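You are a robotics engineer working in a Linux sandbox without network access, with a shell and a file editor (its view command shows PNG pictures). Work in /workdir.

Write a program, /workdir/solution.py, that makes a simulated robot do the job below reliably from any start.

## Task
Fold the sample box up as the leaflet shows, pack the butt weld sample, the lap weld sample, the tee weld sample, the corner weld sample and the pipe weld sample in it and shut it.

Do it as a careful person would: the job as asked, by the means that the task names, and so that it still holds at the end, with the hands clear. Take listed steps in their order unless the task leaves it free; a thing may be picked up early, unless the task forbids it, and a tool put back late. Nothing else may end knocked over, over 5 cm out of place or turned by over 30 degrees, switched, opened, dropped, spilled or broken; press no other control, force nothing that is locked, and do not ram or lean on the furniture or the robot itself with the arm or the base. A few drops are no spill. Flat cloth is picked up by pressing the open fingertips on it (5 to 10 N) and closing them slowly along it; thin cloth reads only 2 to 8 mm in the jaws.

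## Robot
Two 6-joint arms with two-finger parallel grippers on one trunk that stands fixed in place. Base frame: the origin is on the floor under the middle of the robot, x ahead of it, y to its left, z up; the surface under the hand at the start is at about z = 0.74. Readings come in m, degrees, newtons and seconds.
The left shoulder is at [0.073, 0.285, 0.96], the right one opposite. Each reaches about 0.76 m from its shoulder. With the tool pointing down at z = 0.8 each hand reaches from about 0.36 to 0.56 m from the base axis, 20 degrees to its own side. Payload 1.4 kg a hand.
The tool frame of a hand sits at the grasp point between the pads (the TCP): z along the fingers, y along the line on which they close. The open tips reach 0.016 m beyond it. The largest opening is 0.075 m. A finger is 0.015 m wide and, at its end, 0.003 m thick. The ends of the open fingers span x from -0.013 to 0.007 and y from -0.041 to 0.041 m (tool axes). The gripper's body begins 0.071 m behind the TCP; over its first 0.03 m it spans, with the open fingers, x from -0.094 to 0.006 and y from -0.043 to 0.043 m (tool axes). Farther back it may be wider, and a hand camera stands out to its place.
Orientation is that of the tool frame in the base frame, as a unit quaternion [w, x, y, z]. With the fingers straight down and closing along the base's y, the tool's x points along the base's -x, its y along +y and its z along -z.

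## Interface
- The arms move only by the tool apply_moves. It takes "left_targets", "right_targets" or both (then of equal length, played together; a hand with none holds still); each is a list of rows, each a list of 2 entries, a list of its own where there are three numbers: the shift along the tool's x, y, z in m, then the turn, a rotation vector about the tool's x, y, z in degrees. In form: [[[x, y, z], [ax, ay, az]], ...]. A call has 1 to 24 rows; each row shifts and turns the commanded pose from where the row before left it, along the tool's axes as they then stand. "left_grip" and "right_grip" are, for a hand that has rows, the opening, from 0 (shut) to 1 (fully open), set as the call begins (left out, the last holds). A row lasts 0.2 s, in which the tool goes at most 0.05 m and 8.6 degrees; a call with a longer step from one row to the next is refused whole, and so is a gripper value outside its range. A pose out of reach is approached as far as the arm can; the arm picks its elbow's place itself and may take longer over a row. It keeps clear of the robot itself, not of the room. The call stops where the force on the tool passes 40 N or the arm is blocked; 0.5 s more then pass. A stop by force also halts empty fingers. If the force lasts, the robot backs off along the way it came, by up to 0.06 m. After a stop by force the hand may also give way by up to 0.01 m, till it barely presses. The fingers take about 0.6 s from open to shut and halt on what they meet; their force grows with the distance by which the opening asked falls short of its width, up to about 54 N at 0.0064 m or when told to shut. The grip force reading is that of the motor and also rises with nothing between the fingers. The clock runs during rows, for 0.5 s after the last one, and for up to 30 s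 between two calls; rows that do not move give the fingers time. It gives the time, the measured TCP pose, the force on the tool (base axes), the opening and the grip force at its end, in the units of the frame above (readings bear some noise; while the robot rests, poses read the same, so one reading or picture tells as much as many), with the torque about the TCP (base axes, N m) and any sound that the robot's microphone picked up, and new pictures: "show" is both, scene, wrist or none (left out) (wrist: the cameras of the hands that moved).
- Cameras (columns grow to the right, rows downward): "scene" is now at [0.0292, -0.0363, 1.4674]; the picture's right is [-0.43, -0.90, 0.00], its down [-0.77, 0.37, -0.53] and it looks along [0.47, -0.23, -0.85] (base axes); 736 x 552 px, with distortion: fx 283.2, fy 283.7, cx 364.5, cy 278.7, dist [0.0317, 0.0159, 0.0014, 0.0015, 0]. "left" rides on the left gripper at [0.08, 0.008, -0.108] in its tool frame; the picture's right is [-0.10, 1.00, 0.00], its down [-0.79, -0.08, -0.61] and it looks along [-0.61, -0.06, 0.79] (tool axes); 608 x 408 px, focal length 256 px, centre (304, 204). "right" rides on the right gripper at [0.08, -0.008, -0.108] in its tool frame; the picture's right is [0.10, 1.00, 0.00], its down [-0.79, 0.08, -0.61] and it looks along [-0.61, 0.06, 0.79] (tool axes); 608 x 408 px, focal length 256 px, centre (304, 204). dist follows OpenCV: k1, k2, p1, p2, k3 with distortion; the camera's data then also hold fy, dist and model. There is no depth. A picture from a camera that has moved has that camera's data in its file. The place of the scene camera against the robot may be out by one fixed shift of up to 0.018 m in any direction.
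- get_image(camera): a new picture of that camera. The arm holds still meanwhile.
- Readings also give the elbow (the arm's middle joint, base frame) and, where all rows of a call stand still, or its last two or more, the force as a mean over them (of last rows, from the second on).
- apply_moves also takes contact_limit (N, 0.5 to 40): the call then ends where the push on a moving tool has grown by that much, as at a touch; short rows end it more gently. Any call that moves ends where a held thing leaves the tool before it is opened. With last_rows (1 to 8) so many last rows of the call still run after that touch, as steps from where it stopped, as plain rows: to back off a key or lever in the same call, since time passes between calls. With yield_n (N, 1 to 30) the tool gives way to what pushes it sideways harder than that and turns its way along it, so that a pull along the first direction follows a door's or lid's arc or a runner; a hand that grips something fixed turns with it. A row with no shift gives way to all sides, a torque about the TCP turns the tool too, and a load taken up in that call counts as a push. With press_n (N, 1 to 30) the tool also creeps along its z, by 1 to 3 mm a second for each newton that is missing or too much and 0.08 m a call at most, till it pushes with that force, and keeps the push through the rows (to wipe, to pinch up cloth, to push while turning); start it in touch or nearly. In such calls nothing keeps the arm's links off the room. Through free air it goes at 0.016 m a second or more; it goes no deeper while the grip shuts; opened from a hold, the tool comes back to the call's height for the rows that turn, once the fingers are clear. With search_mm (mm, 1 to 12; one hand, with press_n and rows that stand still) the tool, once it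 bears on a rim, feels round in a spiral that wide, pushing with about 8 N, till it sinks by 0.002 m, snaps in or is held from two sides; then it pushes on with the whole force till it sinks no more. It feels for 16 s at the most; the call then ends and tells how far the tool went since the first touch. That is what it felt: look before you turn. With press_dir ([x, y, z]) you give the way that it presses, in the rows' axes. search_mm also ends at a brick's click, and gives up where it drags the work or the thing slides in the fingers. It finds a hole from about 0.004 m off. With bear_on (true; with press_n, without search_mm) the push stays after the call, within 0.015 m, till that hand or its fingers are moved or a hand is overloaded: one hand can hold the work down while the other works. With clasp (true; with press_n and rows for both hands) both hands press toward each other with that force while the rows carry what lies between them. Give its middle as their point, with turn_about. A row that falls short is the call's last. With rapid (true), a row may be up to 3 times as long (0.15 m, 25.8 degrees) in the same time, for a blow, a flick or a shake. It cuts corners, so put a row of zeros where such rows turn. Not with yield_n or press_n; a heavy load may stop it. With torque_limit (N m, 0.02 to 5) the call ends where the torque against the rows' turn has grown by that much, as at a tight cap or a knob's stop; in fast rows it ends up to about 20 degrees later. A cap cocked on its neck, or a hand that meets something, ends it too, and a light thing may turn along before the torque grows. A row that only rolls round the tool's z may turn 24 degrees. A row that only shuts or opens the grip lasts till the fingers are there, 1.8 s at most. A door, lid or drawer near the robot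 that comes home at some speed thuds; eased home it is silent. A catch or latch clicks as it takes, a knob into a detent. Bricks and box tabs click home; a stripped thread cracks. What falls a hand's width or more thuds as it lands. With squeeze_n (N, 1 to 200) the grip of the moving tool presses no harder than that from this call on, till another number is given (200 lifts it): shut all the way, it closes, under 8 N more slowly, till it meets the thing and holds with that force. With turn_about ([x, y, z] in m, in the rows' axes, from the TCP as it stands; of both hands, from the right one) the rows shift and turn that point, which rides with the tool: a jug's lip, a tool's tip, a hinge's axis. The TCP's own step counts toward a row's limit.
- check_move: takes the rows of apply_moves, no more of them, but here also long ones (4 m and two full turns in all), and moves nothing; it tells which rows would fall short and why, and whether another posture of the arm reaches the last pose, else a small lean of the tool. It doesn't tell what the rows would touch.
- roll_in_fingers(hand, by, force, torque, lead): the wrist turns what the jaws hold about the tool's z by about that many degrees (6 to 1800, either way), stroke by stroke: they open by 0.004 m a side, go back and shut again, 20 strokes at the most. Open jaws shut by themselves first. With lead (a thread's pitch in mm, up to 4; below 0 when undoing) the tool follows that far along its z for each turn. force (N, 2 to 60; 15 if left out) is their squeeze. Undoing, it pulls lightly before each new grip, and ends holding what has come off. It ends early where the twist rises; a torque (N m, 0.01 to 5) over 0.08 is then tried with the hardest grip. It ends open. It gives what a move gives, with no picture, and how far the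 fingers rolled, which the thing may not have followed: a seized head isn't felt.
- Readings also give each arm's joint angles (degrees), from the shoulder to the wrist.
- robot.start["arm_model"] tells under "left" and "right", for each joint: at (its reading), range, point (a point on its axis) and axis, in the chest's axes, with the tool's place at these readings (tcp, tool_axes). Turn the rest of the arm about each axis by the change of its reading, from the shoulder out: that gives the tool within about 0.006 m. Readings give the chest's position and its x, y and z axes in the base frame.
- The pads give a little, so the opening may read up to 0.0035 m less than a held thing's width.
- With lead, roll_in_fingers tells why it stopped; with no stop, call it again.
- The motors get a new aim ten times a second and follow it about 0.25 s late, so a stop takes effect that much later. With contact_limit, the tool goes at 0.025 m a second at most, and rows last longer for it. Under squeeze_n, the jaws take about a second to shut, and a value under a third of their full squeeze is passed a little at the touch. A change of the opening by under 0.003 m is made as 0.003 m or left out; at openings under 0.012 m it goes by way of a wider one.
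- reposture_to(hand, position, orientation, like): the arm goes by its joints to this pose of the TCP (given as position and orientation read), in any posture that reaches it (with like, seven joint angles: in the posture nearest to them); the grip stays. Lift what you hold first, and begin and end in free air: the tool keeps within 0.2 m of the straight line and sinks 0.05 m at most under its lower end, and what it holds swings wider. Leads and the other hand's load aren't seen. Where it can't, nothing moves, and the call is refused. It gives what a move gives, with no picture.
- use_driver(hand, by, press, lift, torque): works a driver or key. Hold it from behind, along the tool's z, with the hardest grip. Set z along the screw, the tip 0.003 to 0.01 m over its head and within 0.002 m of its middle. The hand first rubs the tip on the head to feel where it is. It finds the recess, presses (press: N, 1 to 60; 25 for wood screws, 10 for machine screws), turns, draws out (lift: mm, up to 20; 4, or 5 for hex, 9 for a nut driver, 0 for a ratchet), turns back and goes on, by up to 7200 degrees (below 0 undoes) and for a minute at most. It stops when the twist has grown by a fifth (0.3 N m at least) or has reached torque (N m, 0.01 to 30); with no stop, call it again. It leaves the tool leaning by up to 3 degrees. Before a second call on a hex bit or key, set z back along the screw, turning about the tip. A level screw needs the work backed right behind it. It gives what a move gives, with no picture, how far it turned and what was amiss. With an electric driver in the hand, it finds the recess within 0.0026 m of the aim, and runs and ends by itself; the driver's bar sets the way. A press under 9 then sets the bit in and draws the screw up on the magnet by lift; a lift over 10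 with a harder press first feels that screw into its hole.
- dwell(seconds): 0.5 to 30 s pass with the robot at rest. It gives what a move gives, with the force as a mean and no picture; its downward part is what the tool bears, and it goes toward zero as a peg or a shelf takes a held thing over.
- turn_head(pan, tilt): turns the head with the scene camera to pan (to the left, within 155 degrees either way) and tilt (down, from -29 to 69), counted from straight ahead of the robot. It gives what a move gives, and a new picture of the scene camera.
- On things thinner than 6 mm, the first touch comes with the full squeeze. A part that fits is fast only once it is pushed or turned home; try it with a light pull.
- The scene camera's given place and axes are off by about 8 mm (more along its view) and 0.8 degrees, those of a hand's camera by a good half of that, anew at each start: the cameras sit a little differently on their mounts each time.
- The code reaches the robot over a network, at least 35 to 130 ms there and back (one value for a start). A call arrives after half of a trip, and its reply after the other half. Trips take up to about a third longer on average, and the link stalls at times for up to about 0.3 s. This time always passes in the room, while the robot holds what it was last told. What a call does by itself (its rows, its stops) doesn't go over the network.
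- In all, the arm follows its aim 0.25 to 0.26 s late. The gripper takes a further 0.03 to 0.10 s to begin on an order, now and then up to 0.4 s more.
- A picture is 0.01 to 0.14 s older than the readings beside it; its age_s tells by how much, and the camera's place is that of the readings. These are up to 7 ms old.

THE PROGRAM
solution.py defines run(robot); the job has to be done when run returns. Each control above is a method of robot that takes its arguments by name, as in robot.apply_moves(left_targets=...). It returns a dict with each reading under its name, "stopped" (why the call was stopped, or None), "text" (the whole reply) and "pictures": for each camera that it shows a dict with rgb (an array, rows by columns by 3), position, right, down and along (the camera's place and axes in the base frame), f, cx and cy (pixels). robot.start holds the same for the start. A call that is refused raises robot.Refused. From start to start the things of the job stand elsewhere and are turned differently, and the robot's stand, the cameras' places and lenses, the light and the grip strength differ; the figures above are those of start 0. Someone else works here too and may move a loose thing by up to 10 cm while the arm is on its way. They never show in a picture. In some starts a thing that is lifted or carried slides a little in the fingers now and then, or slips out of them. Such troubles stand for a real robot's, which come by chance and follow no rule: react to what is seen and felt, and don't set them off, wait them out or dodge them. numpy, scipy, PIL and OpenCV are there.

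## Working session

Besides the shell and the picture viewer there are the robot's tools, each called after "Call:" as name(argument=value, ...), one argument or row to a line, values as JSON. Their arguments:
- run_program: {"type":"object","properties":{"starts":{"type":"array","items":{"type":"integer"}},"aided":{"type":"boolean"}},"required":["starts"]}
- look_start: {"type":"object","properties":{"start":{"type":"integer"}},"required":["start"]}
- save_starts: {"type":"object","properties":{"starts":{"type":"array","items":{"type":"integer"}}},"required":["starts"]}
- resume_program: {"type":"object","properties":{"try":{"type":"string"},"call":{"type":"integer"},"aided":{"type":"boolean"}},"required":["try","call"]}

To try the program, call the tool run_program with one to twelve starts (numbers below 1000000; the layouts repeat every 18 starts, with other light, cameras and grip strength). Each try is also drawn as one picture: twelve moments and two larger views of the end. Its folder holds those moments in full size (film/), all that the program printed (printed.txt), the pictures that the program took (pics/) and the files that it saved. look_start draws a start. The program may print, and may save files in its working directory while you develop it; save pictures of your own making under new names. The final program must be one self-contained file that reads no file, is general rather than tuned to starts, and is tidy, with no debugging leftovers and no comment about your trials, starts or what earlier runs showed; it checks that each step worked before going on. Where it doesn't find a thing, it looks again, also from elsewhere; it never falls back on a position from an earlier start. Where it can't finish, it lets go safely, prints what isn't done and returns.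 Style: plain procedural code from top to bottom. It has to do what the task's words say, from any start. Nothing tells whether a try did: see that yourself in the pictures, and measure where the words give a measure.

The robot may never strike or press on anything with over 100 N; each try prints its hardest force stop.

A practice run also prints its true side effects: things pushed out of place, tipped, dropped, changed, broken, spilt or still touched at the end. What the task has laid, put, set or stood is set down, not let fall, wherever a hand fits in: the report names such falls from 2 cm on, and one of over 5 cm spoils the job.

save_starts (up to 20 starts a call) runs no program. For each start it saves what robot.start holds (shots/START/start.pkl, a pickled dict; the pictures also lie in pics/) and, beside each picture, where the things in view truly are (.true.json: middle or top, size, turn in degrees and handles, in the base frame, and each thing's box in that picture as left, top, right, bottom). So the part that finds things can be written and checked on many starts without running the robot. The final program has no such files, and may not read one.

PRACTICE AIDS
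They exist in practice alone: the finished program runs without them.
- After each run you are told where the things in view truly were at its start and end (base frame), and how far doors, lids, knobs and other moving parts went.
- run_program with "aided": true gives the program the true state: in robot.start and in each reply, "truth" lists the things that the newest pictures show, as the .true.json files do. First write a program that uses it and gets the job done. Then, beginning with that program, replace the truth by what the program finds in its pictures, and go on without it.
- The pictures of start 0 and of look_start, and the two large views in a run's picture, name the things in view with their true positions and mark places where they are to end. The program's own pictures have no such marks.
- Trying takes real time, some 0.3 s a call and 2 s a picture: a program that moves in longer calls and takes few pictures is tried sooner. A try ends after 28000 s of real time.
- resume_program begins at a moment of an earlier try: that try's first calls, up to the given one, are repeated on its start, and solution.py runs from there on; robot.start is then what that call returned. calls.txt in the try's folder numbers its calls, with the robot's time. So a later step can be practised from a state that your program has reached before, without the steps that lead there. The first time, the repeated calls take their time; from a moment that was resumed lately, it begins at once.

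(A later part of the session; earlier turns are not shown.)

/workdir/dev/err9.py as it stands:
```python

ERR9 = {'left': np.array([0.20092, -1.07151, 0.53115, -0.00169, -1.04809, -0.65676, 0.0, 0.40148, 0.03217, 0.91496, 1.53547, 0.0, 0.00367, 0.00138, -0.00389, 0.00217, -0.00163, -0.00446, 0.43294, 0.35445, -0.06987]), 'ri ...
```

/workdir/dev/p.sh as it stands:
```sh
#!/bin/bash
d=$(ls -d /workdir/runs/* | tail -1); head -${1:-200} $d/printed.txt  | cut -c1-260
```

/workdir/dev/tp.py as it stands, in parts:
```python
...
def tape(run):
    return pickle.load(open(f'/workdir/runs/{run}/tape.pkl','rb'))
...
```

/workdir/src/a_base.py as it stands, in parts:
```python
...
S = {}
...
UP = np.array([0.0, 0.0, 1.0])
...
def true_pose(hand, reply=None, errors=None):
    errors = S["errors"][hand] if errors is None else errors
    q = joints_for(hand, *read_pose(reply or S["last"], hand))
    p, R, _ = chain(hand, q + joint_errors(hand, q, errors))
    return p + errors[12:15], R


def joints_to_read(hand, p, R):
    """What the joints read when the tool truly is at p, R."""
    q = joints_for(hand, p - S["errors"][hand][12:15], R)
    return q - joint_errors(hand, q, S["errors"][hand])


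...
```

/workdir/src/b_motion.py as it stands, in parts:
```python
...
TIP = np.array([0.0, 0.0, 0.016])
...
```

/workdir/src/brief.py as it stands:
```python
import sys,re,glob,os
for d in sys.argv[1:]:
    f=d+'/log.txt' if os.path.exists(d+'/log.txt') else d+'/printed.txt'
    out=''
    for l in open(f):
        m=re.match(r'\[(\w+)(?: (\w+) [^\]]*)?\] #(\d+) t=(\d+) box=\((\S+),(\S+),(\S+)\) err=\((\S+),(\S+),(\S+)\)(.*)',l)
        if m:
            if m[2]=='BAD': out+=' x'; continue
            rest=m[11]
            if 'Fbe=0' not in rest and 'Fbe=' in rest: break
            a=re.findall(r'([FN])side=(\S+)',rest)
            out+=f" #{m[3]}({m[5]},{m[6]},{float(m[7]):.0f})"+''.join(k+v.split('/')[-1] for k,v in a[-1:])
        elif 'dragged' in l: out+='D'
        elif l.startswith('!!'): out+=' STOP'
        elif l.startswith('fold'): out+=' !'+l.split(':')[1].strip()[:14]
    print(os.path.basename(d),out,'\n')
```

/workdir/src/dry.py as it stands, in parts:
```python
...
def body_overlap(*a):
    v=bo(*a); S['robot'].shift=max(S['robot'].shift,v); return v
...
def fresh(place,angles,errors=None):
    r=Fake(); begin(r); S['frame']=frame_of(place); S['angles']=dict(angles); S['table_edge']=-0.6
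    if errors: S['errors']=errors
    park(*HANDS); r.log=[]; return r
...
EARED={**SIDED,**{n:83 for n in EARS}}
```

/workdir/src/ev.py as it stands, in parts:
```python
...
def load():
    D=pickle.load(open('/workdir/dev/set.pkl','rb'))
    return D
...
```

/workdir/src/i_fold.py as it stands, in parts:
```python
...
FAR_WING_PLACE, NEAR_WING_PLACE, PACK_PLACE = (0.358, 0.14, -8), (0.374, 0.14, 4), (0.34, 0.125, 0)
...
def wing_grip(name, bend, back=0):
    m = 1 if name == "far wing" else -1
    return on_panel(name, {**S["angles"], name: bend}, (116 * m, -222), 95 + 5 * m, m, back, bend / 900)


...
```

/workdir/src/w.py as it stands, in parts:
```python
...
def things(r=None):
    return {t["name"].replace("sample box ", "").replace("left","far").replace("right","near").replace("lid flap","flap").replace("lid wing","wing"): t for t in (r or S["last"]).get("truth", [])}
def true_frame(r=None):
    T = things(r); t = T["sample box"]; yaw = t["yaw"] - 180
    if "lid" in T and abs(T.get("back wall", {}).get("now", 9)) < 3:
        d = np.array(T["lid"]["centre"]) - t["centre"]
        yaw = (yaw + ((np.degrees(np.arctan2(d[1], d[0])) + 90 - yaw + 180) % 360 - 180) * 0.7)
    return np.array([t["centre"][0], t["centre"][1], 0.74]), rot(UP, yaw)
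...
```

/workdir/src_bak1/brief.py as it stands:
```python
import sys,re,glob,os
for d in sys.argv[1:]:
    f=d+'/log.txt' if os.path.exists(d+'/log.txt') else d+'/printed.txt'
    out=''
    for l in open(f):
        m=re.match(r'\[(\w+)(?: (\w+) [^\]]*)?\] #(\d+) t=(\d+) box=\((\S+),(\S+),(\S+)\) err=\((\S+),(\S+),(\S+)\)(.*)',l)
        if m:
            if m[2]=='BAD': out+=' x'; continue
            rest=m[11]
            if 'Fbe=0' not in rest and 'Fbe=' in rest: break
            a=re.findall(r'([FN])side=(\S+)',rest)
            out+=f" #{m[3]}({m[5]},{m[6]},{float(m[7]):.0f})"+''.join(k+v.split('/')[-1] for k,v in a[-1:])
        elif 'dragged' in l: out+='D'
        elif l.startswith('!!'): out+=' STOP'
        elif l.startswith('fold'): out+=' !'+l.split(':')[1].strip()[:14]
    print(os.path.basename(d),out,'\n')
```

```bash
cd /workdir/src; cat p.sh; cat > log.py <<'E'
import sys,re
# usage: log.py RUN from to
run=sys.argv[1]; a=int(sys.argv[2]) if len(sys.argv)>2 else 0; b=int(sys.argv[3]) if len(sys.argv)>3 else 9999
n=0; prev={}
for l in open(f'/workdir/runs/{run}/log.txt'):
    l=l.rstrip()
    m=re.search(r'#(\d+)',l) or re.match(r'(?:!!|heard) (\d+)',l)
    if m: n=int(m.group(1))
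    if l.startswith('['):
        toks=l.split(' '); out=[]
        for t in toks:
            if re.match(r'[A-Za-z]+=[-\d/]+$',t) and not t.startswith('t='):
                k,v=t.split('=')
                if prev.get(k)==v or (k in prev and k in('Fside','Nside') and '/' not in v and abs(int(v)-int(prev[k].split('/')[0]))<4): continue
                prev[k]=v
            out.append(t)
        l=' '.join(out)
    l=l.replace("(the readings are from after the stop); the commanded pose is now the measured one","").replace("the force on the tool passed its limit at","force").replace("out of reach, approached as far as the arm can","OOR").replace("; the commanded pose is now the measured one","")
    if a<=n<=b: print(l[:210])
E
for s in 0 1 6 8; do echo "=== $s"; python3 log.py 061_start$s 200 | head -40; done
```

```text
#!/bin/bash
# last run's output for all its starts
n=$(ls /workdir/runs | tail -1 | cut -d_ -f1)
for d in /workdir/runs/${n}_*; do echo "== $(basename $d)"; cat $d/log.txt $d/printed.txt 2>/dev/null | grep -E "${2:-.}" | tail -${1:-200} | cut -c1-240; done
=== 0
heard 204 click, click
[l ok 210/0.58] #207 t=525 box=(348,136,0.6) err=(-5,-0,0.6) top=80 innerW=100
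[r ok 257/0.60] #218 t=554 box=(361,137,-8.7) err=(-0,-1,-0.7) backW=23 Nbe=81/84
[r ok 190/0.53] #227 t=580 box=(360,141,-7.7) err=(-1,2,0.3) backW=21/24 flap=0/-4 Fside=93/89 Fwing=87
[r ok 227/0.54] #230 t=587 box=(376,139,3.1) err=(1,1,-0.9) backW=22
fold the near wing: the fingers missed the card
[r ok 253/0.56] #246 t=619 box=(382,143,5.6) err=(-1,1,-0.4) backW=26
[l ok 128/0.37] #254 t=639 box=(344,138,1.3) err=(-5,3,0.3) backW=26/4 Fside=89 Nside=93/89
  dragged to [0.335 0.135 0.   ]
[r ok 236/0.56] #260 t=651 box=(376,135,3.3) err=(-0,1,-0.7) backW=3 Nside=89
!! 261 stopped in row 20 (right hand): force 47 N  []
!! 262 None ['right hand OOR: row 1 (row 1: joint 3, 4 at its end (1 is at the shoulder); short by 0.006 m and 4.0 degrees)']
fold the near wing: a pose was out of reach
[r ok 245/0.53] #273 t=677 box=(403,129,-1.6) err=(0,1,-0.6) backW=8
[l ok 173/0.51] #283 t=703 box=(339,138,-1.2) err=(-6,3,-0.2) backW=8/3
  dragged to [0.335 0.135 0.   ]
[r ok 237/0.57] #289 t=715 box=(376,136,3.5) err=(1,1,-0.5) backW=2
!! 290 stopped in row 21 (right hand): force 61 N  ["right hand OOR: row 21 (row 21: the arm would meet the robot's body; short by 0.009 m and 6.0 degrees)"]
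!! 291 None ['right hand OOR: row 1 (row 1: joint 3, 4 at its end (1 is at the shoulder); short by 0.024 m and 6.0 degrees)']
fold the near wing: a pose was out of reach
[r ok 241/0.52] #302 t=742 box=(403,130,-1.5) err=(0,1,-0.5) backW=8 Fside=85/89
[l ok 175/0.51] #312 t=768 box=(339,138,-1.3) err=(-5,4,-0.3) backW=8/3
  dragged to [0.335 0.135 0.   ]
[r ok 238/0.56] #318 t=780 box=(375,136,3.3) err=(-0,1,-0.7) backW=3 Fside=89
!! 319 stopped in row 19 (right hand): force 40 N  []
!! 320 stopped in row 3 (right hand): force 58 N  []
!! 321 None ['right hand OOR: row 1 (row 1: joint 3, 4 at its end (1 is at the shoulder); short by 0.014 m and 6.0 degrees)']
fold the near wing: a pose was out of reach
Stopped: could not fold the near wing.
Not done: folding the box, packing the samples, shutting the box (0 samples are in).
=== 1
[l ok 198/0.58] #207 t=532 box=(350,138,-0.2) err=(-8,1,0.8) frontW=89 top=70 innerW=108 Fside=87 Ffe=84/90 Nside=92 Nfe=87 Nbe=81
heard 212 click, click
[l ok 196/0.57] #215 t=549 box=(350,137,-0.1) err=(-9,-0,0.9) top=80 innerW=100
[r ok 208/0.48] #226 t=578 box=(351,137,-6.8) err=(-5,0,1.2) TILT5 backW=15/10 Fside=84/88 Fbe=78/85 Nbe=81/84
!! 229 None ['left hand OOR: row 7 (row 7: the arm would meet the other arm; short by 0.008 m and 4.0 degrees)']
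raise the back wall: a pose was out of reach
!! 231 None ['left hand OOR: row 3 (row 3: the arm would meet the other arm; short by 0.014 m and 0.0 degrees)']
!! 232 None ['left hand OOR: row 1 (row 1: the arm would meet the other arm; short by 0.03 m and 1.0 degrees)']
!! 233 None ['right hand OOR: row 1 (row 1: the arm would meet the other arm; short by 0.008 m and 2.0 degrees)']
[r ok 275/0.61] #238 t=599 box=(331,138,-0.6) err=(-7,0,0.4) backW=20/16 lid=0/4 Fside=83/89 Fbe=78
[r ok 265/0.65] #244 t=612 box=(361,138,-8.3) err=(-7,0,-0.3) backW=19/16 Fside=80/89
[r ok 196/0.53] #253 t=638 box=(360,141,-7.4) err=(-8,2,0.6) backW=19 lid=0 Fside=77/89 Fwing=86
[r ok 281/0.65] #256 t=646 box=(374,139,4.1) err=(-8,1,0.1) backW=18 Fside=80/89
fold the near wing: the fingers missed the card
[r ok 291/0.63] #272 t=680 box=(384,149,6.4) err=(-8,-0,0.4) backW=18/14 lid=0/4 Fside=84/88 Nside=88
[l ok 123/0.39] #280 t=700 box=(349,130,3.4) err=(-7,-9,0.4) backW=18/4
  dragged to [0.335 0.135 0.   ]
[r ok 278/0.66] #286 t=712 box=(371,148,3.9) err=(-7,0,-0.1) backW=5 Fside=84/89
!! 288 stopped in row 4 (right hand): force 43 N  ['right hand OOR: row 4 (row 4: joint 6 at its end (1 is at the shoulder); short by 0.004 m and 6.0 degrees)']
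!! 289 None ['right hand OOR: row 2 (row 2: joint 6 at its end (1 is at the shoulder); short by 0.027 m and 6.0 degrees)']
fold the near wing: a pose was out of reach
!! 295 None ["right hand OOR: row 8 (row 8: the arm would meet the robot's body; short by 0.007 m and 1.0 degrees)"]
[r ok 295/0.66] #300 t=741 box=(404,139,-2.5) err=(-7,-0,0.5) backW=8 Fside=82/89
[l ok 191/0.57] #310 t=768 box=(342,139,-0.7) err=(-8,3,0.3) backW=8/3 Fside=88
  dragged to [0.335 0.135 0.   ]
[r ok 257/0.61] #316 t=781 box=(371,136,3.8) err=(-7,1,0.8) backW=4
!! 317 None ['right hand OOR: row 22 (row 22: joint 6 at its end (1 is at the shoulder); short by 0.003 m and 6.0 degrees)']
fold the near wing: a pose was out of reach
!! 323 stopped in row 10 (right hand): force 40 N  ['right hand OOR: row 10 (row 10: joint 6 at its end (1 is at the shoulder); short by 0.002 m and 4.0 degrees)']
!! 324 None ['right hand OOR: row 1 (row 1: joint 6 at its end (1 is at the shoulder); short by 0.02 m and 5.0 degrees)']
[r ok 294/0.63] #329 t=808 box=(371,136,3.8) err=(-7,1,0.8) Fside=86/89 Nwing=-3/1
[r ok 261/0.64] #335 t=821 box=(370,136,2.9) err=(-5,-1,-0.1) backW=5 Fside=85/89
!! 336 None ['right hand OOR: row 21 (row 21: joint 6 at its end (1 is at the shoulder); short by 0.003 m and 4.0 degrees)']
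fold the near wing: a pose was out of reach
!! 342 None ['right hand OOR: row 5 (row 5: joint 6 at its end (1 is at the shoulder); short by 0.01 m and 7.0 degrees)']
Stopped: could not fold the near wing.
Not done: folding the box, packing the samples, shutting the box (0 samples are in).
=== 6
[l ok 204/0.79] #208 t=512 box=(334,137,0.8) err=(1,5,0.6) Ffe=84
[l ok 277/0.71] #217 t=536 box=(332,136,1.0) err=(1,4,0.3) Nfe=89/84
[l ok 144/0.62] #230 t=570 box=(346,140,-0.6) err=(2,4,0.4) frontW=38 Nfe=89/83
[l ok 184/0.50] #255 t=617 box=(347,138,-0.2) err=(-0,4,0.8) frontW=89 top=70 innerW=108 Fside=89 Ffe=84/90 Nside=92 Nfe=89
heard 260 click, click
[l ok 187/0.54] #263 t=633 box=(348,136,0.1) err=(-0,3,0.1) top=80 innerW=100
[r ok 260/0.65] #274 t=662 box=(353,140,-8.2) err=(3,3,-0.2) backW=19 Fside=85/90
[r ok 205/0.62] #283 t=687 box=(355,142,-8.1) err=(4,3,-0.1) lid=0/-3 Fside=90 Fwing=87
[r ok 249/0.61] #286 t=694 box=(370,143,4.3) err=(3,3,0.3) Fside=86/90
fold the near wing: the fingers missed the card
[r ok 300/0.64] #301 t=726 box=(379,147,8.4) err=(3,3,0.4) backW=22
[l ok 127/0.39] #309 t=746 box=(349,140,4.5) err=(2,5,0.5) backW=22/5
  dragged to [0.335 0.135 0.   ]
[r ok 247/0.61] #315 t=758 box=(373,137,4.0) err=(3,3,-0.0) backW=5 Fside=83/89
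!! 316 stopped in row 24 (right hand): force 42 N  []
!! 317 None ['right hand OOR: row 4 (row 4: joint 6 at its end (1 is at the shoulder); short by 0.002 m and 4.0 degrees)']
fold the near wing: a pose was out of reach
!! 320 stopped in row 3 (right hand): force 41 N  []
[r ok 281/0.62] #329 t=788 box=(401,130,-1.4) err=(3,3,-0.4) backW=9 Fside=80/89
[l ok 174/0.51] #341 t=816 box=(340,138,-0.3) err=(2,5,-0.3) backW=9/3 Fside=88
  dragged to [0.335 0.135 0.   ]
[r ok 252/0.61] #347 t=828 box=(372,134,3.5) err=(3,2,-0.5) backW=3 Fside=83/89
!! 348 stopped in row 20 (right hand): force 40 N  []
!! 349 stopped in row 5 (right hand): force 40 N  []
!! 350 stopped in row 8 (right hand): force 65 N  []
fold the near wing: stopped in row 8 (right hand): force 65 N 
!! 356 None ['right hand OOR: row 11 (row 11: joint 6 at its end (1 is at the shoulder); short by 0.005 m and 8.0 degrees)']
[r ok 288/0.63] #361 t=857 box=(395,130,-0.2) err=(4,3,-0.2) backW=8
[l ok 168/0.49] #375 t=887 box=(337,137,0.6) err=(1,5,0.6) backW=8/3 Fside=87
  dragged to [0.335 0.135 0.   ]
[r ok 249/0.61] #381 t=899 box=(372,138,3.9) err=(4,3,-0.1) backW=3 Fside=83/89
!! 382 stopped in row 20 (right hand): force 40 N  []
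!! 383 stopped in row 11 (right hand): force 49 N  []
!! 384 stopped in row 4 (right hand): force 56 N  ['right hand OOR: row 4 (row 4: joint 6 at its end (1 is at the shoulder); short by 0.005 m and 8.0 degrees)']
fold the near wing: stopped in row 4 (right hand): force 56 N 
!! 390 None ['right hand OOR: row 11 (row 11: joint 6 at its end (1 is at the shoulder); short by 0.005 m and 8.0 degrees)']
Stopped: could not fold the near wing.
Not done: folding the box, packing the samples, shutting the box (0 samples are in).
=== 8
[l ok 152/0.49] #207 t=520 box=(342,132,-0.5) err=(-11,-3,0.5) frontW=89 top=70 innerW=108 Ffe=80/90 Nside=88 Nfe=88
heard 212 click, click
[l ok 154/0.48] #215 t=536 box=(344,130,0.2) err=(-9,-1,1.2) top=80 innerW=100
[r ok 240/0.59] #226 t=565 box=(357,142,-8.1) err=(-8,-1,-0.1) TILT2 backW=17/7 Fside=90 Nside=92
!! 229 None ['left hand OOR: row 6 (row 6: the arm would meet the other arm; short by 0.005 m and 3.0 degrees)']
raise the back wall: a pose was out of reach
!! 231 None ['left hand OOR: row 4 (row 4: the arm would meet the other arm; short by 0.014 m and 0.0 degrees)']
!! 232 None ['left hand OOR: row 1 (row 1: the arm would meet the other arm; short by 0.027 m and 1.0 degrees)']
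[r ok 272/0.59] #238 t=586 box=(333,138,-0.9) err=(-8,0,0.1) backW=18/12 lid=0/7 Fside=84/89 Nside=94/91
[r ok 243/0.61] #244 t=598 box=(362,140,-8.0) err=(-9,1,-0.0) backW=18/11 Fside=80/89 Nside=90
[r ok 161/0.48] #254 t=625 box=(364,141,-8.3) err=(-7,-0,-1.3) TILT2 backW=15/12 lid=0/6 Fside=89 Fwing=83/86 Nside=87/91
[r ok 233/0.57] #257 t=632 box=(375,140,4.1) err=(-10,-0,0.1) TILT2 backW=17/12 Fside=85/89 Nside=91
!! 260 stopped in row 6 (right hand): force 52 N  []
!! 261 stopped in row 6 (right hand): force 64 N  []
!! 262 stopped in row 4 (right hand): force 49 N (the readings are from after the stop) (hand on the robot's body) []
fold the near wing: stopped in row 4 (right hand): force 49 N (the readings are from after the stop) (hand on the robot's body)
[r ok 248/0.56] #273 t=664 box=(372,151,-3.1) err=(-8,-0,-0.1) backW=13/8 lid=0/5 Fside=81/90 Fwing=83 Nside=94/91 Nwing=-3/1
[r ok 212/0.55] #279 t=678 box=(372,140,3.8) err=(-7,-1,-0.2) Fside=84/90
!! 280 None ['right hand OOR: row 24 (row 24: joint 6 at its end (1 is at the shoulder); short by 0.004 m and 6.0 degrees)']
fold the near wing: a pose was out of reach
[r ok 254/0.57] #291 t=703 box=(370,140,3.9) err=(-9,-0,-0.1) Fside=86/90
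[r ok 214/0.56] #297 t=716 box=(371,137,3.6) err=(-8,-2,-0.4)
!! 298 None ['right hand OOR: row 24 (row 24: joint 6 at its end (1 is at the shoulder); short by 0.003 m and 7.0 degrees)']
fold the near wing: a pose was out of reach
[r ok 250/0.56] #309 t=742 box=(369,139,4.0) err=(-10,-0,-0.0) Fside=83/90 Nside=93/91
[r ok 215/0.56] #315 t=754 box=(371,137,3.6) err=(-8,-1,-0.4) Fside=91
!! 316 None ['right hand OOR: row 24 (row 24: joint 6 at its end (1 is at the shoulder); short by 0.003 m and 4.0 degrees)']
fold the near wing: a pose was out of reach
Stopped: could not fold the near wing.
Not done: folding the box, packing the samples, shutting the box (0 samples are in).
```

```bash
cd /workdir/src; for s in 2 15; do echo "=== $s"; python3 log.py 061_start$s 185 | head -34; done; echo === 4;  python3 log.py 061_start4 270 | cut -c1-150| head -50; echo === 14; python3 log.py 061_start14 385 | head -30
```

```text
=== 2
!! 193 stopped in row 4 (left hand): the held thing left the tool []
[l ok 127/0.38] #201 t=515 box=(358,153,-0.8) err=(-6,1,0.2) frontW=89/52 top=70/52 innerW=108/63 Nside=89/86 Nfe=89/84
[l BAD 31/0.10] #207 t=526 box=(358,153,-0.8) err=(-10,47,0.2) frontW=89/24 top=70/44 innerW=108/51 Nside=89/83 Nfe=89/83
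[l BAD 6/0.02] #208 t=532 box=(358,153,-0.8) err=(-10,47,0.2)
[l BAD 18/0.05] #209 t=535 box=(358,153,-0.8) err=(-10,47,0.2)
[l BAD 62/0.15] #210 t=540 box=(358,153,-0.8) err=(-10,47,0.2)
[l BAD 39/0.10] #211 t=544 box=(358,153,-0.8) err=(-10,47,0.2)
lock the front wall: the box is not where it was
[l BAD 43/0.18] #222 t=564 box=(364,108,-0.8) err=(-4,2,0.2)
[l ok 170/0.43] #223 t=567 box=(364,108,-1.1) err=(-4,2,-0.1) frontW=21/24 top=57/44 innerW=44/51 Nside=87/83
[l ok 162/0.43] #233 t=590 box=(358,134,-0.2) err=(-3,3,0.8) frontW=21/25
  dragged to [0.355 0.135 0.   ]
!! 254 stopped in row 4 (left hand): the held thing left the tool []
[l ok 168/0.53] #259 t=639 box=(354,130,-1.1) err=(-6,-0,0.9) frontW=20/13 top=61/56 innerW=54/64 Nfe=89/84
[l ok 182/0.56] #284 t=687 box=(353,133,-1.0) err=(-5,0,0.6) frontW=60/13 top=21/49 innerW=17/58 Ffe=84/81
[l ok 187/0.62] #309 t=734 box=(350,133,-0.8) err=(-6,-0,1.2) frontW=63/15 top=22/56 innerW=19/65 Ffe=84 Nside=86/83
[l ok 193/0.61] #334 t=781 box=(348,137,-0.2) err=(-4,1,0.8) frontW=59/12 top=22/48 innerW=18/58 Ffe=84/80
[l ok 189/0.62] #359 t=828 box=(343,137,0.0) err=(-6,-0,1.0) frontW=63/15 top=22/56 innerW=19/65 Ffe=84
Stopped: could not lock the front wall.
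Not done: folding the box, packing the samples, shutting the box (0 samples are in).
=== 15
[l ok 130/0.35] #208 t=527 box=(353,135,-0.7) err=(-4,-5,0.3) frontW=89/52 top=70/52 innerW=108/62 Nside=88/85 Nfe=88/85 Nbe=81
[l BAD 59/0.17] #214 t=538 box=(353,135,-0.7) err=(-9,47,0.3) frontW=89/23 top=70/44 innerW=108/50 Nside=88/82 Nfe=88/80
[l BAD 27/0.11] #215 t=543 box=(353,135,-0.7) err=(-9,47,0.3)
[l BAD 40/0.12] #216 t=546 box=(353,135,-0.7) err=(-9,47,0.3)
[l BAD 96/0.23] #217 t=551 box=(353,135,-0.7) err=(-9,47,0.3)
[l BAD 60/0.14] #218 t=555 box=(353,135,-0.7) err=(-9,47,0.3)
lock the front wall: the box is not where it was
[l ok 85/0.33] #228 t=572 box=(359,82,-1.5) err=(-3,-6,-0.5) frontW=21 top=55/44 innerW=44/50 Nside=87/82
[l ok 213/0.52] #238 t=593 box=(357,134,-0.0) err=(-2,-3,-0.0) frontW=21/25 Nside=88/82
  dragged to [0.355 0.135 0.   ]
!! 244 stopped in row 3 (left hand): force 40 N  []
[l ok 235/0.59] #264 t=640 box=(368,126,-0.6) err=(-3,-7,-0.6) frontW=28 top=42 innerW=30/25 Nside=84 Nfe=88/84
[l ok 207/0.52] #272 t=658 box=(369,131,-0.9) err=(-2,-3,-0.9)
  dragged to [0.355 0.135 0.   ]
!! 275 stopped in row 2 (right hand): force 40 N  []
lock the front wall: the fingers missed the card
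[l BAD 78/0.28] #287 t=686 box=(380,128,-2.0) err=(-2,-4,-1.0) Nside=84/66
[l ok 165/0.39] #288 t=689 box=(379,128,-2.1) err=(-3,-4,-1.1) frontW=29 top=39/44 innerW=34/25 Nside=79/66
[l ok 186/0.45] #298 t=712 box=(360,138,-1.6) err=(-2,-1,-0.6) frontW=29/26 innerW=34/26 Fside=83 Nside=81/66
  dragged to [0.355 0.135 0.   ]
[l ok 200/0.52] #323 t=759 box=(359,131,-2.3) err=(-4,-6,-0.3) frontW=17/22 top=61/55 innerW=44/39 Nside=85
!! 344 stopped in row 4 (left hand): the held thing left the tool []
[l ok 205/0.53] #349 t=807 box=(358,128,-2.7) err=(-3,-6,0.3) frontW=18/22 top=58/55 innerW=45/39
[l ok 213/0.57] #374 t=854 box=(355,128,-2.9) err=(-4,-7,0.1) frontW=42/22 top=38/55 innerW=30/39
Stopped: could not lock the front wall.
Not done: folding the box, packing the samples, shutting the box (0 samples are in).
=== 4
[r ok 228/0.50] #277 t=698 box=(368,153,13.1) err=(-8,-1,-0.9) backW=27 Fside=86/89 Nside=92/89
[r ok 197/0.49] #283 t=711 box=(373,140,3.9) err=(-8,-1,-0.1) Fside=84/89
[r ok 173/0.43] #293 t=742 box=(374,140,3.5) err=(-7,-1,-0.5) backW=25 flap=0/-7 Fside=83/89 Nside=88 Nwing=86
[r ok 164/0.41] #302 t=768 box=(375,139,3.3) err=(-6,-1,-0.7) backW=19 flap=57/60 Fside=85/89
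[r ok 209/0.45] #309 t=781 box=(344,126,-1.8) err=(-8,-1,0.2) backW=20 flap=57 Fside=83/89 Nside=94/90
  pick #314 corner(327,-351,0,y138,q0.87)~12 {'heading': 318.0, 'tilt': 20.0, 'short': 0.0, 'width': 0.0274}
[r ok 107/0.41] #316 t=802 box=(343,127,-1.6) err=(-9,0,0.4) Fside=87 Nside=93/90
  down #321 [0.396 0.15  0.743] 88 22
[r ok 105/0.36] #322 t=813 box=(344,127,-1.6) err=(-8,0,0.4)
  contents 1 None
  pick #327 lap(603,-314,0,y42,q0.99)~8 {'heading': 402.0, 'tilt': 20.0, 'short': 0.0, 'width': 0.0357}
[r ok 102/0.42] #328 t=832 box=(345,125,-1.9) err=(-7,-2,0.1)
  down #333 [0.298 0.151 0.743] 88 18
[r ok 109/0.38] #334 t=843 box=(345,125,-2.0) err=(-6,-2,0.0) Nside=93/89
  contents 2 None
  pick #339 butt(435,-243,0,y102,q0.63)~7 {'heading': 102.0, 'tilt': 20.0, 'short': 0.0, 'width': 0.0279}
[r ok 103/0.40] #340 t=861 box=(345,126,-1.9) err=(-6,-1,0.1)
  down #345 [0.396 0.091 0.743] 88 18
[r ok 97/0.35] #346 t=871 box=(346,127,-1.9) err=(-5,0,0.1)
  contents 3 None
  pick #351 tee(275,-424,0,y12,q0.90)~10 {'heading': 22.0, 'tilt': 4.0, 'short': 0.0, 'width': 0.0354}
[r ok 96/0.39] #353 t=891 box=(343,127,-1.6) err=(-8,0,0.4)
  down #358 [0.294 0.096 0.743] 88 18
[r ok 110/0.38] #359 t=902 box=(345,126,-1.7) err=(-6,-1,0.3) Nside=92/89
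  contents 4 None
pack a sample: the fingers are empty
[r ok 202/0.45] #376 t=933 box=(345,126,-2.0) err=(-6,-1,0.0) backW=21 Fside=83/89
[r BAD 86/0.29] #377 t=938 box=(345,126,-2.0) err=(-6,-1,0.0)
pack a sample: the box is not where it was
[r ok 197/0.45] #387 t=954 box=(345,126,-1.9) err=(-6,-1,0.1) backW=20 Nside=93/89
[r BAD 87/0.29] #388 t=959 box=(345,126,-1.9) err=(-6,-1,0.1)
pack a sample: the box is not where it was
[r ok 178/0.43] #398 t=975 box=(345,126,-1.7) err=(-6,-1,0.3) Fside=84/89
[r ok 99/0.35] #399 t=980 box=(345,126,-1.8) err=(-6,-1,0.2) Fside=88
  contents 4 None
  samples edge -0.531 corner(593,-500,6,y144,q0.54)~pip9
!! 410 stopped in row 5 (right hand): the held thing left the tool []
pack a sample: the fingers are empty
[r ok 203/0.46] #422 t=1032 box=(345,126,-1.8) err=(-6,-1,0.2) backW=21 Fside=84/89
[r ok 111/0.38] #423 t=1037 box=(345,126,-1.7) err=(-6,-1,0.3) Fside=88 Nside=92/89
  contents 4 None
  samples edge -0.531 pipe(592,-509,7,y0,q0.60)~19
pack a sample: the fingers are empty
[r ok 197/0.45] #445 t=1085 box=(344,126,-1.7) err=(-7,-1,0.3) backW=20 Fside=84/89
[r ok 86/0.30] #446 t=1090 box=(346,126,-1.4) err=(-5,-1,0.6) Fside=85/89
  contents 4 None
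  samples edge -0.534 pipe(590,-529,8,y0,q0.56)~23
pack a sample: the fingers are empty
[r ok 199/0.45] #471 t=1145 box=(345,126,-1.7) err=(-6,-1,0.3) backW=21 Fside=83/89 Nside=93/89
[r ok 110/0.37] #472 t=1150 box=(345,125,-1.8) err=(-6,-2,0.2) Fside=88 Nside=92/89
=== 14
  pick #386 tee(662,-293,0,y90,q0.92)~7 {'heading': 360.0, 'tilt': 28.0, 'short': 0.0, 'width': 0.0496}
[r ok 122/0.53] #388 t=980 box=(340,125,-3.5) err=(-3,-1,-0.5) Fside=86/89
  down #393 [0.338 0.092 0.743] 87 18
[r ok 130/0.46] #394 t=991 box=(340,125,-3.3) err=(-3,-1,-0.3) Fside=85/89
  contents 5 None
[r ok 188/0.48] #396 t=998 box=(340,124,-3.4) err=(-3,-2,-0.4) backW=24 Fside=91/89 Nside=93/89
[r ok 130/0.45] #417 t=1056 box=(340,133,-3.0) err=(-3,-1,-1.0) backW=47 lid=42 flap=55/63 Fside=86/89 Fbe=80/86 Nside=92/89
[r ok 129/0.43] #418 t=1060 box=(340,133,-2.7) err=(-3,-1,-0.7) backW=48 lid=43 Fside=84/89
[r ok 128/0.44] #438 t=1114 box=(339,132,-2.6) err=(-4,-4,-0.6) backW=50 lid=40 Nside=93/89
[r ok 129/0.44] #439 t=1117 box=(341,132,-2.6) err=(-2,-4,-0.6) backW=49 Fside=85/89 Nside=92/89
[r ok 134/0.45] #459 t=1171 box=(340,135,-2.4) err=(-3,-1,-0.4) backW=48 lid=43/41 flap=55/64 Fside=84/89
[r ok 136/0.45] #460 t=1174 box=(339,133,-2.1) err=(-4,-3,-0.1) backW=49 lid=41 Fside=85/89
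[r ok 131/0.46] #480 t=1228 box=(339,132,-2.3) err=(-4,-5,-0.3) backW=50 lid=40 Nside=93/89
Stopped: could not shut the lid.
Not done: shutting the box (5 samples are in).
```

```bash
cd /workdir/src; for s in 3 5 7 11 4 14; do echo "=== $s"; python3 log.py 061_start$s | grep -vE "^\[[lr] ok|pick #|down #|contents|samples edge|dragged|heard" | head -12 | cut -c1-170; done; python3 brief.py ../runs/061_* | cut -c1-250
```

```text
=== 3
[cal] #30 t=102 box=(330,124,-2.1) err=(-12,-7,-0.1)
!! 69 stopped in row 3 (left hand): force 40 N  []
[r BAD 214/0.53] #254 t=639 box=(369,144,4.6) err=(-22,-13,-2.4) backW=19/22 Nwing=86/1 Nbe=83
[r BAD 158/0.41] #255 t=644 box=(369,144,4.6) err=(-22,-12,-2.4)
[r BAD 152/0.39] #256 t=647 box=(369,144,4.6) err=(-22,-12,-1.4)
fold the near wing: the box is not where it was
[r BAD 29/0.12] #314 t=781 box=(342,126,-1.0) err=(-11,-6,0.0)
pack a sample: the box is not where it was
!! 349 stopped in row 2 (right hand): force 40 N  []
The box is folded, packed and shut.
=== 5
[cal] #30 t=102 box=(346,161,-0.9) err=(-6,-3,0.1)
!! 59 stopped in row 6 (left hand): force 40 N  []
!! 228 None ['left hand OOR: row 6 (row 6: the arm would meet the other arm; short by 0.006 m and 3.0 degrees)']
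raise the back wall: a pose was out of reach
!! 230 None ['left hand OOR: row 1 (row 1: the arm would meet the other arm; short by 0.02 m and 2.0 degrees)']
!! 231 None ['left hand OOR: row 1 (row 1: the arm would meet the other arm; short by 0.031 m and 1.0 degrees)']
!! 233 None ['right hand OOR: row 1 (row 1: the arm would meet the other arm; short by 0.007 m and 1.0 degrees)']
!! 234 None ['left hand OOR: row 1 (row 1: the arm would meet the other arm; short by 0.031 m and 1.0 degrees)']
raise the back wall: a pose was out of reach
!! 236 None ['left hand OOR: row 1 (row 1: the arm would meet the other arm; short by 0.022 m and 2.0 degrees)']
!! 237 None ['left hand OOR: row 1 (row 1: the arm would meet the other arm; short by 0.033 m and 1.0 degrees)']
!! 305 stopped in row 3 (right hand): force 40 N  []
=== 7
[cal] #30 t=110 box=(298,183,12.2) err=(-5,-0,0.2)
!! 135 stopped in row 2 (left hand): force 40 N  []
!! 252 None ['left hand OOR: row 7 (row 7: the arm would meet the other arm; short by 0.008 m and 4.0 degrees)']
raise the back wall: a pose was out of reach
!! 254 None ['left hand OOR: row 3 (row 3: the arm would meet the other arm; short by 0.011 m and 0.0 degrees)']
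!! 255 None ['left hand OOR: row 1 (row 1: the arm would meet the other arm; short by 0.03 m and 1.0 degrees)']
!! 256 None ['right hand OOR: row 1 (row 1: the arm would meet the other arm; short by 0.008 m and 1.0 degrees)']
[r BAD 90/0.22] #391 t=992 box=(347,123,-1.5) err=(-2,0,0.5) backW=13/88 lid=1/93 flap=56/87 Fbe=79/90 Nbe=80/90
The box is folded, packed and shut.
=== 11
[cal] #30 t=100 box=(309,145,-6.2) err=(-6,4,0.6)
!! 297 stopped in row 10 (right hand): the arm was blocked []
pack a sample: stopped in row 10 (right hand): the arm was blocked
[r BAD 87/0.30] #384 t=954 box=(338,125,-2.0) err=(-3,3,0.0) backW=16/90 lid=1/93 flap=57/87 Fbe=80/90 Nbe=82/90
The box is folded, packed and shut.
=== 4
[cal] #30 t=105 box=(268,84,-14.7) err=(-10,0,0.1)
!! 37 None ["right hand OOR: row 17 (row 17: the arm would meet the robot's body; short by 0.018 m and 0.0 degrees)"]
fold the far side: a pose was out of reach
fold the near wing: the fingers missed the card
pack a sample: the fingers are empty
[r BAD 86/0.29] #377 t=938 box=(345,126,-2.0) err=(-6,-1,0.0)
pack a sample: the box is not where it was
[r BAD 87/0.29] #388 t=959 box=(345,126,-1.9) err=(-6,-1,0.1)
pack a sample: the box is not where it was
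!! 410 stopped in row 5 (right hand): the held thing left the tool []
pack a sample: the fingers are empty
pack a sample: the fingers are empty
=== 14
[cal] #30 t=103 box=(353,145,14.8) err=(-4,-0,-0.2)
fold the near wing: the fingers missed the card
Stopped: could not shut the lid.
Not done: shutting the box (5 samples are in).
061_start0  #30(338,-37,-25) #45(331,108,-10)D #55(309,139,-2)D #56(310,139,-2)F2 #63(312,139,-2)F16 #64(313,138,-2)F16 #71(299,138,-1)F34 #72(299,135,-2)F34 #84(360,144,-0)F82 #85(362,143,-0)N1 #92(363,142,-0)N20 #93(363,142,-1)N20 #100(368,142,-1)N

061_start1  #30(282,193,-10) #56(301,142,-1)D #57(301,143,-1)F0 #64(303,144,-1)F13 #65(304,143,-1)F13 #72(291,141,-0)F29 #73(291,139,-0)F29 #80(289,141,-0)F38 #81(290,140,0)F38 #93(356,144,1)F83 #94(358,143,0)N1 #101(359,142,0)N5 #102(359,143,0)N5 #1

061_start11  #30(309,145,-6) #67(304,141,-0)D #68(304,141,0)F2 #75(306,141,-0)F11 #76(307,140,-0)F9 #83(295,139,0)F23 #84(294,137,-0)F23 #91(280,138,0)F36 #101(302,141,0)F35D #102(302,141,1)F35 #114(355,143,1)F85 #115(356,143,0)N1 #122(368,139,0)N18 

061_start14  #30(353,145,15) #66(299,139,3)D #67(299,139,3) #74(297,138,3) #75(298,138,3) #82(295,138,3)F3 #83(296,138,3)F5 #90(293,137,3)F3 #91(294,137,3)F5 #98(284,135,4)F21 #99(283,133,3)F22 #106(273,133,4)F35 #118(300,143,1)F34D #119(300,143,1)F3

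061_start15  #30(305,106,4) #66(301,137,0)D #67(302,137,1)F2 #74(302,138,1)F14 #75(303,137,1)F14 #82(292,136,1)F32 #83(291,134,1)F33 #95(362,144,0)F82 #96(363,144,-0)N1 #103(364,144,-0)N13 #104(364,144,-0)N13 #111(368,144,-1)N33 #112(368,143,-1)N33 #

061_start2  #30(315,54,-11) #44(314,116,-5)D #56(305,139,-1)D #57(306,139,-0)F0 #64(305,139,-0)F15 #65(306,138,-1)F16 #72(300,139,-1)F32 #73(301,138,-1)F32 #85(361,141,0)F84 #86(362,141,0)N1 #93(363,141,0)N15 #94(362,141,0)N15 #101(368,140,-0)N34 #10

061_start3  #30(330,124,-2) #56(306,140,-0)D #57(305,139,0)F0 #64(306,139,-0)F4 #65(306,138,0)F4 STOP #73(298,137,0)F15 #74(298,135,0)F13 #81(287,135,1)F31 #82(288,134,1)F33 #94(357,145,1)F85 #95(358,145,1)N1 #102(363,142,0)N10 #103(363,142,0)N10 #11

061_start4  #30(268,84,-15) STOP !a pose was out #48(268,85,-15) #60(308,140,-1)D #61(308,140,-0)F2 #68(312,140,-1)F4 #69(313,140,-1)F6 #76(304,140,-1)F4 #77(304,138,-1)F4 #84(304,139,-1)F6 #85(305,139,-1)F6 #92(297,138,-1)F23 #93(297,137,-0)F23 #100

061_start5  #30(346,161,-1) #46(305,142,-0)D #47(305,142,0)F0 #54(308,142,0)F12 #55(308,141,0)F11 STOP #63(298,139,0)F23 #64(297,137,0)F24 #71(297,139,1)F40 #72(297,138,1)F41 #84(355,147,1)F85 #85(358,147,1)N1 #92(362,146,0)N21 #93(361,146,0)N21 #100

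061_start6  #30(335,153,-20) #56(305,143,-2)D #57(306,143,-1)F0 #64(307,144,-2)F3 #65(309,143,-2)F3 #72(310,143,-2)F8 #73(312,143,-2)F8 STOP #81(306,143,-1)F24 #82(307,142,-1)F24 #89(293,140,-1)F33 #90(292,138,-1)F33 !the fingers mi #109(277,138,-2)F

061_start7  #30(298,183,12) #56(306,140,1)D #57(306,141,1)F0 #64(305,141,1)F1 #65(306,141,1)F1 #72(309,141,1)F11 #73(309,141,1)F13 #80(300,139,1)F26 #81(300,138,1)F26 #88(300,139,1)F47 #89(300,137,1)F46 #98(353,146,1)F85 #99(355,146,1)N1 #106(357,145

061_start8  #30(291,113,28) #44(310,138,10)D #54(304,142,1)D #55(304,142,1) #62(302,142,1)F23 #63(302,141,1)F23 STOP #71(295,140,2)F36 #72(295,139,2)F36 #84(354,145,1)F85 #85(356,144,1)N1 #92(358,143,0)N6 #93(356,143,0)N6 #100(360,142,0)N7 #101(359,1
```

```bash
cd /workdir/src; cat t13.py; python3 t13.py 061_start0 229 236 r "near wing" "back wall"; python3 t13.py 061_start6 286 291 r;  python3 t13.py 061_start11 253 268 r "near wing" | head -12
```

```text
exec(open('/workdir/src/w.py').read())
run=sys.argv[1]; S.update(pickle.load(open(f'/workdir/runs/{run}/cal.pkl','rb')))
st,calls=tape(run); hands=[h for h in HANDS if h[0] in sys.argv[4]]
for i in range(int(sys.argv[2]),int(sys.argv[3])+1):
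    r=calls[i-1][1]; T=things(r)
    if 'sample box' in T: fr=true_frame(r)
    if 'left_width' not in r: continue
    o=f"{i} t{r['time_s']:.1f} box {1000*fr[0][0]:.0f},{1000*fr[0][1]:.0f},{(place_of(fr)[2]):.1f}"+''.join(f" {n[:6]}={T[n]['now']:.0f}" for n in sys.argv[5:] if n in T)
    for h in hands:
        p,R=true_pose(h,r); tip=p+R@TIP
        o+=f" | {h[0]} inbox {np.round(1000*fr[1].T@(tip-fr[0]),0)} F{np.round(r[h+'_wrist_force'],0)} w{1000*r[h+'_width']:.0f}"
    print(o)
229 t583.2 box 374,138,4.0 back w=24 | r inbox [  36. -183.  138.] F[-2. -2. -0.] w22
230 t587.0 box 375,138,4.0 near w=1 back w=24 | r inbox [ -86. -158.  167.] F[1. 2. 0.] w22
231 t592.9 box 375,138,4.0 near w=1 back w=24 | r inbox [-150. -275.   84.] F[-0. -0.  1.] w52
232 t593.6 box 375,138,4.0 near w=1 back w=24 | r inbox [-150. -269.   63.] F[-0.  0.  1.] w52
233 t595.9 box 375,138,4.0 near w=2 back w=32 | r inbox [-123. -210.   51.] F[ 0. -1.  1.] w52
234 t597.5 box 375,138,4.0 near w=2 back w=34 | r inbox [-109. -201.   73.] F[-0. -2. -0.] w2
235 t598.5 box 375,138,4.0 near w=2 back w=34 | r inbox [-109. -201.   73.] F[-1. -0. -0.] w0
236 t599.8 box 375,139,4.0 near w=2 back w=33 | r inbox [-109. -202.   73.] F[ 0. -0. -1.] w0
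286 t694.3 box 367,140,4.0 | r inbox [ -78. -160.  173.] F[2. 1. 0.] w22
287 t700.2 box 367,139,4.0 | r inbox [-134. -279.  100.] F[-0.  1.  0.] w52
288 t701.4 box 367,139,4.0 | r inbox [-151. -272.   56.] F[-1.  0. -0.] w52
289 t703.8 box 367,142,6.0 | r inbox [-124. -211.   49.] F[ 0. -1.  1.] w52
290 t705.5 box 367,141,5.0 | r inbox [-106. -203.   73.] F[-0.  0. -1.] w0
291 t706.9 box 368,142,5.0 | r inbox [-107. -204.   73.] F[ 0.  0. -0.] w0
253 t626.6 box 362,138,-8.0 | r inbox [  54. -203.   74.] F[-0.  0.  1.] w2
254 t629.2 box 363,139,-8.0 | r inbox [  83. -196.   90.] F[-2.  0.  0.] w2
255 t630.8 box 363,139,-8.0 | r inbox [  83. -197.   90.] F[-1. -0. -1.] w22
256 t631.9 box 363,139,-8.0 | r inbox [  90. -261.  137.] F[ 0. -1. -2.] w22
257 t635.0 box 363,139,-8.0 | r inbox [  85. -170.  139.] F[-1. -2. -0.] w22
258 t637.1 box 375,137,3.0 | r inbox [  39. -180.  139.] F[-2. -1.  0.] w22
259 t638.4 box 376,137,3.0 | r inbox [  38. -180.  139.] F[-2. -1. -1.] w22
260 t642.2 box 375,137,3.0 near w=1 | r inbox [ -83. -160.  169.] F[2. 1. 0.] w22
261 t648.2 box 375,137,3.0 near w=1 | r inbox [-142. -270.   72.] F[-1. -0.  1.] w52
262 t650.2 box 375,137,4.0 near w=1 | r inbox [-124. -208.   60.] F[ 1. -0.  0.] w52
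263 t652.2 box 377,138,4.0 near w=38 | r inbox [-116. -200.   80.] F[-0. -1. -1.] w2
264 t657.6 box 376,137,3.0 near w=149 | r inbox [ -61. -203.   75.] F[-1. -4.  2.] w2
```

```bash
cd /workdir/src; cat > t17.py <<'E'
exec(open('/workdir/src/dry.py').read())
for run in ('061_start0','061_start11'):
  err=pickle.load(open(f'/workdir/runs/{run}/cal.pkl','rb'))['errors']; print(np.round(err['right'][:15],3))
  for bw in (15,22):
    r=fresh(NEAR_WING_PLACE,{**EARED,'back wall':bw},err)
    p, R = wing_grip('near wing', 0)[0], wing_grip('near wing', 38)[1]
    for q in (p - 0.07 * R[:, 2] + 0.04 * UP, p - 0.06 * R[:, 2], p):
        print(bw,np.round(1000*S['frame'][1].T@(q+R@TIP-S['frame'][0])),np.round(joints_to_read('right',q,R)),round(1000*body_overlap(q,R,0.052)))
E
python3 t17.py; grep -n "def wing_grip" -A3 i_fold.py; python3 - <<'E'
import sys
sys.path.insert(0,'/workdir/dev')
from tp import tape
st,calls=tape('061_start0')
for i in (230,231,232,233): print(i,calls[i-1][1]['right_joint angles'],calls[i-1][1]['right_position'])
E
```

```text
[-0.2   -1.274  1.856 -0.338  0.152  0.543  0.     0.618 -0.029  0.769  1.676 -0.     0.005  0.002 -0.   ]
15 [-116. -285.   98.] [ -7.  27. 142.  48.  72. 179.] 0
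15 [-116. -275.   55.] [  -4.   36.  144.   30.   73. -173.] 0
15 [-116. -217.   40.] [  13.   40.  161.  -50.   73. -111.] 0
22 [-116. -276.  123.] [  -2.    8.  147.   41.   68. -158.] 0
22 [-116. -267.   79.] [   1.   18.  151.   20.   68. -151.] 0
22 [-116. -211.   57.] [  18.   24.  161.  -36.   65. -110.] 0
[-0.054 -1.68   1.951 -3.168  2.64   2.445  0.     0.594 -0.006  0.55   1.35   0.    -0.008 -0.003 -0.001]
15 [-116. -285.   98.] [  -6.   27.  140.   49.   70. -178.] 0
15 [-116. -275.   55.] [  -3.   36.  143.   30.   71. -170.] 0
15 [-116. -217.   40.] [  13.   40.  158.  -45.   70. -112.] 0
22 [-116. -276.  123.] [  -0.    9.  144.   41.   65. -156.] 0
22 [-116. -267.   79.] [   2.   19.  149.   21.   66. -149.] 0
22 [-116. -211.   57.] [  18.   25.  158.  -30.   62. -111.] 0
325:def wing_grip(name, bend, back=0):
326-    m = 1 if name == "far wing" else -1
327-    return on_panel(name, {**S["angles"], name: bend}, (116 * m, -222), 95 + 5 * m, m, back, bend / 900)
328-
230 [50.0, 18.3, 0.0, 95.0, 56.3, 101.0, 44.3] [0.2954, -0.0217, 0.924]
231 [-0.4, 11.5, 0.0, 151.2, 29.2, 22.0, -116.1] [0.2469, -0.1618, 0.8293]
232 [1.4, 16.9, 0.0, 153.4, 18.3, 21.8, -116.1] [0.2471, -0.1559, 0.8077]
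233 [18.2, 25.9, 0.0, 162.9, -39.9, 25.7, -106.6] [0.2685, -0.0926, 0.795]
```

```bash
cd /workdir/src; cat > t18.py <<'E'
exec(open('/workdir/src/w.py').read())
for run in sys.argv[1:]:
    S.update(pickle.load(open(f'/workdir/runs/{run}/cal.pkl','rb')))
    st,calls=tape(run)
    i0=max(i for i,(n,r) in enumerate(calls) if isinstance(r,dict) and 'click' in r.get('heard',''))
    i1=next(i for i in range(i0,len(calls)) if calls[i][0]=='dwell')
    print(run)
    for i in (i1-3,i1-2,i1-1,i1,i1+1,i1+3):
        r=calls[i][1]; T=things(r); t=T['sample box']; fr=true_frame(r)
        p,R=true_pose('left',r); tip=p+R@TIP
        print(' ',i+1,np.round(1000*np.array(t['centre'])),'tilt',t['tilt'],{n:T[n]['now'] for n in ('back wall','lid','near side') if n in T},'tip',np.round(1000*tip),np.round(r['left_wrist_force']),r['left_width'],r['left_finger_force'])
E
python3 t18.py 061_start8 061_start1 061_start0 061_start11
```

```text
061_start8
  219 [343. 147. 742.] tilt 0 {'back wall': 0.1, 'near side': 89.8} tip [242. 160. 756.] [ 0. -1. -1.] 0.002 50.4
  220 [342. 147. 742.] tilt 0 {'back wall': 0.1, 'near side': 89.8} tip [239. 161. 754.] [-0. -1.  6.] 0.002 50.1
  221 [345.  91. 821.] tilt 49 {'back wall': 23.8, 'near side': 89.7} tip [246.  93. 842.] [0. 3. 7.] 0.002 49.7
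  222 [345.  91. 813.] tilt 49 {'back wall': 32.8, 'near side': 89.3} tip [246.  91. 835.] [0. 2. 2.] 0.002 49.5
  223 [338. 150. 746.] tilt 4 {'back wall': 11.2, 'near side': 90.7} tip [237. 163. 757.] [-2. -1. 12.] 0.0022 50.1
  225 [365. 142. 746.] tilt 3 {'back wall': 7.4, 'near side': 91.3} tip [265. 169. 757.] [ 1. -2. 10.] 0.002 50.0
061_start1
  219 [341. 144. 744.] tilt 1 {'back wall': -0.5, 'near side': 90.3} tip [242. 164. 761.] [ 1. -1. -2.] 0.0019 57.0
  220 [339. 146. 742.] tilt 0 {'back wall': 0.0, 'near side': 90.3} tip [239. 166. 758.] [ 1. -1.  7.] 0.0019 56.6
  221 [342.  94. 803.] tilt 48 {'back wall': 41.0, 'near side': 89.5} tip [245.  96. 833.] [-0.  2.  2.] 0.0019 56.4
  222 [342.  93. 803.] tilt 48 {'back wall': 41.0, 'near side': 89.5} tip [245.  96. 833.] [-0.  3.  2.] 0.0019 57.6
  223 [337. 146. 749.] tilt 6 {'back wall': 14.7, 'near side': 90.8} tip [238. 166. 763.] [-3. -0. 13.] 0.0021 57.4
  225 [357. 137. 748.] tilt 5 {'back wall': 9.9, 'near side': 91.2} tip [261. 171. 762.] [ 0. -2. 14.] 0.0019 57.0
061_start0
  211 [335. 145. 744.] tilt 0 {'back wall': -0.4, 'lid': -0.0, 'near side': 89.9} tip [240. 163. 760.] [ 0. -1. -2.] 0.0022 53.7
  212 [333. 146. 742.] tilt 0 {'back wall': 0.2, 'lid': -0.0, 'near side': 90.0} tip [238. 165. 758.] [-0.  2.  7.] 0.0022 54.4
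  213 [338.  84. 809.] tilt 63 {'back wall': 63.4, 'lid': 0.0, 'near side': 89.6} tip [244.  79. 835.] [-0.  1.  6.] 0.0022 53.9
  214 [337.  84. 809.] tilt 63 {'back wall': 63.4, 'lid': -0.0, 'near side': 89.6} tip [244.  79. 835.] [-1.  0.  7.] 0.0022 54.2
  215 [335. 144. 741.] tilt 0 {'back wall': 24.3, 'lid': -0.2, 'near side': 89.8} tip [240. 162. 759.] [-0.  0.  5.] 0.0022 54.5
  217 [361. 138. 742.] tilt 0 {'back wall': 23.3, 'lid': -0.2, 'near side': 89.9} tip [269. 170. 758.] [ 1. -1. 10.] 0.0022 54.3
061_start11
  241 [334. 141. 743.] tilt 1 {'back wall': 0.0, 'near side': 90.5} tip [238. 161. 759.] [ 1. -0. -1.] 0.0021 56.5
  242 [334. 143. 742.] tilt 0 {'back wall': 0.0, 'near side': 90.5} tip [236. 162. 757.] [-0.  1. 10.] 0.002 56.0
  243 [336.  80. 808.] tilt 63 {'back wall': 63.3, 'near side': 89.8} tip [242.  79. 830.] [-2.  2.  4.] 0.002 56.3
  244 [336.  81. 809.] tilt 63 {'back wall': 63.4, 'near side': 89.8} tip [241.  79. 830.] [-1.  0.  4.] 0.002 56.7
  245 [336. 142. 742.] tilt 0 {'back wall': 25.2, 'near side': 89.9} tip [239. 161. 759.] [0. 0. 1.] 0.002 56.1
  247 [362. 137. 742.] tilt 0 {'back wall': 25.0, 'near side': 89.9} tip [267. 169. 758.] [ 0. -2.  9.] 0.002 56.5
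```

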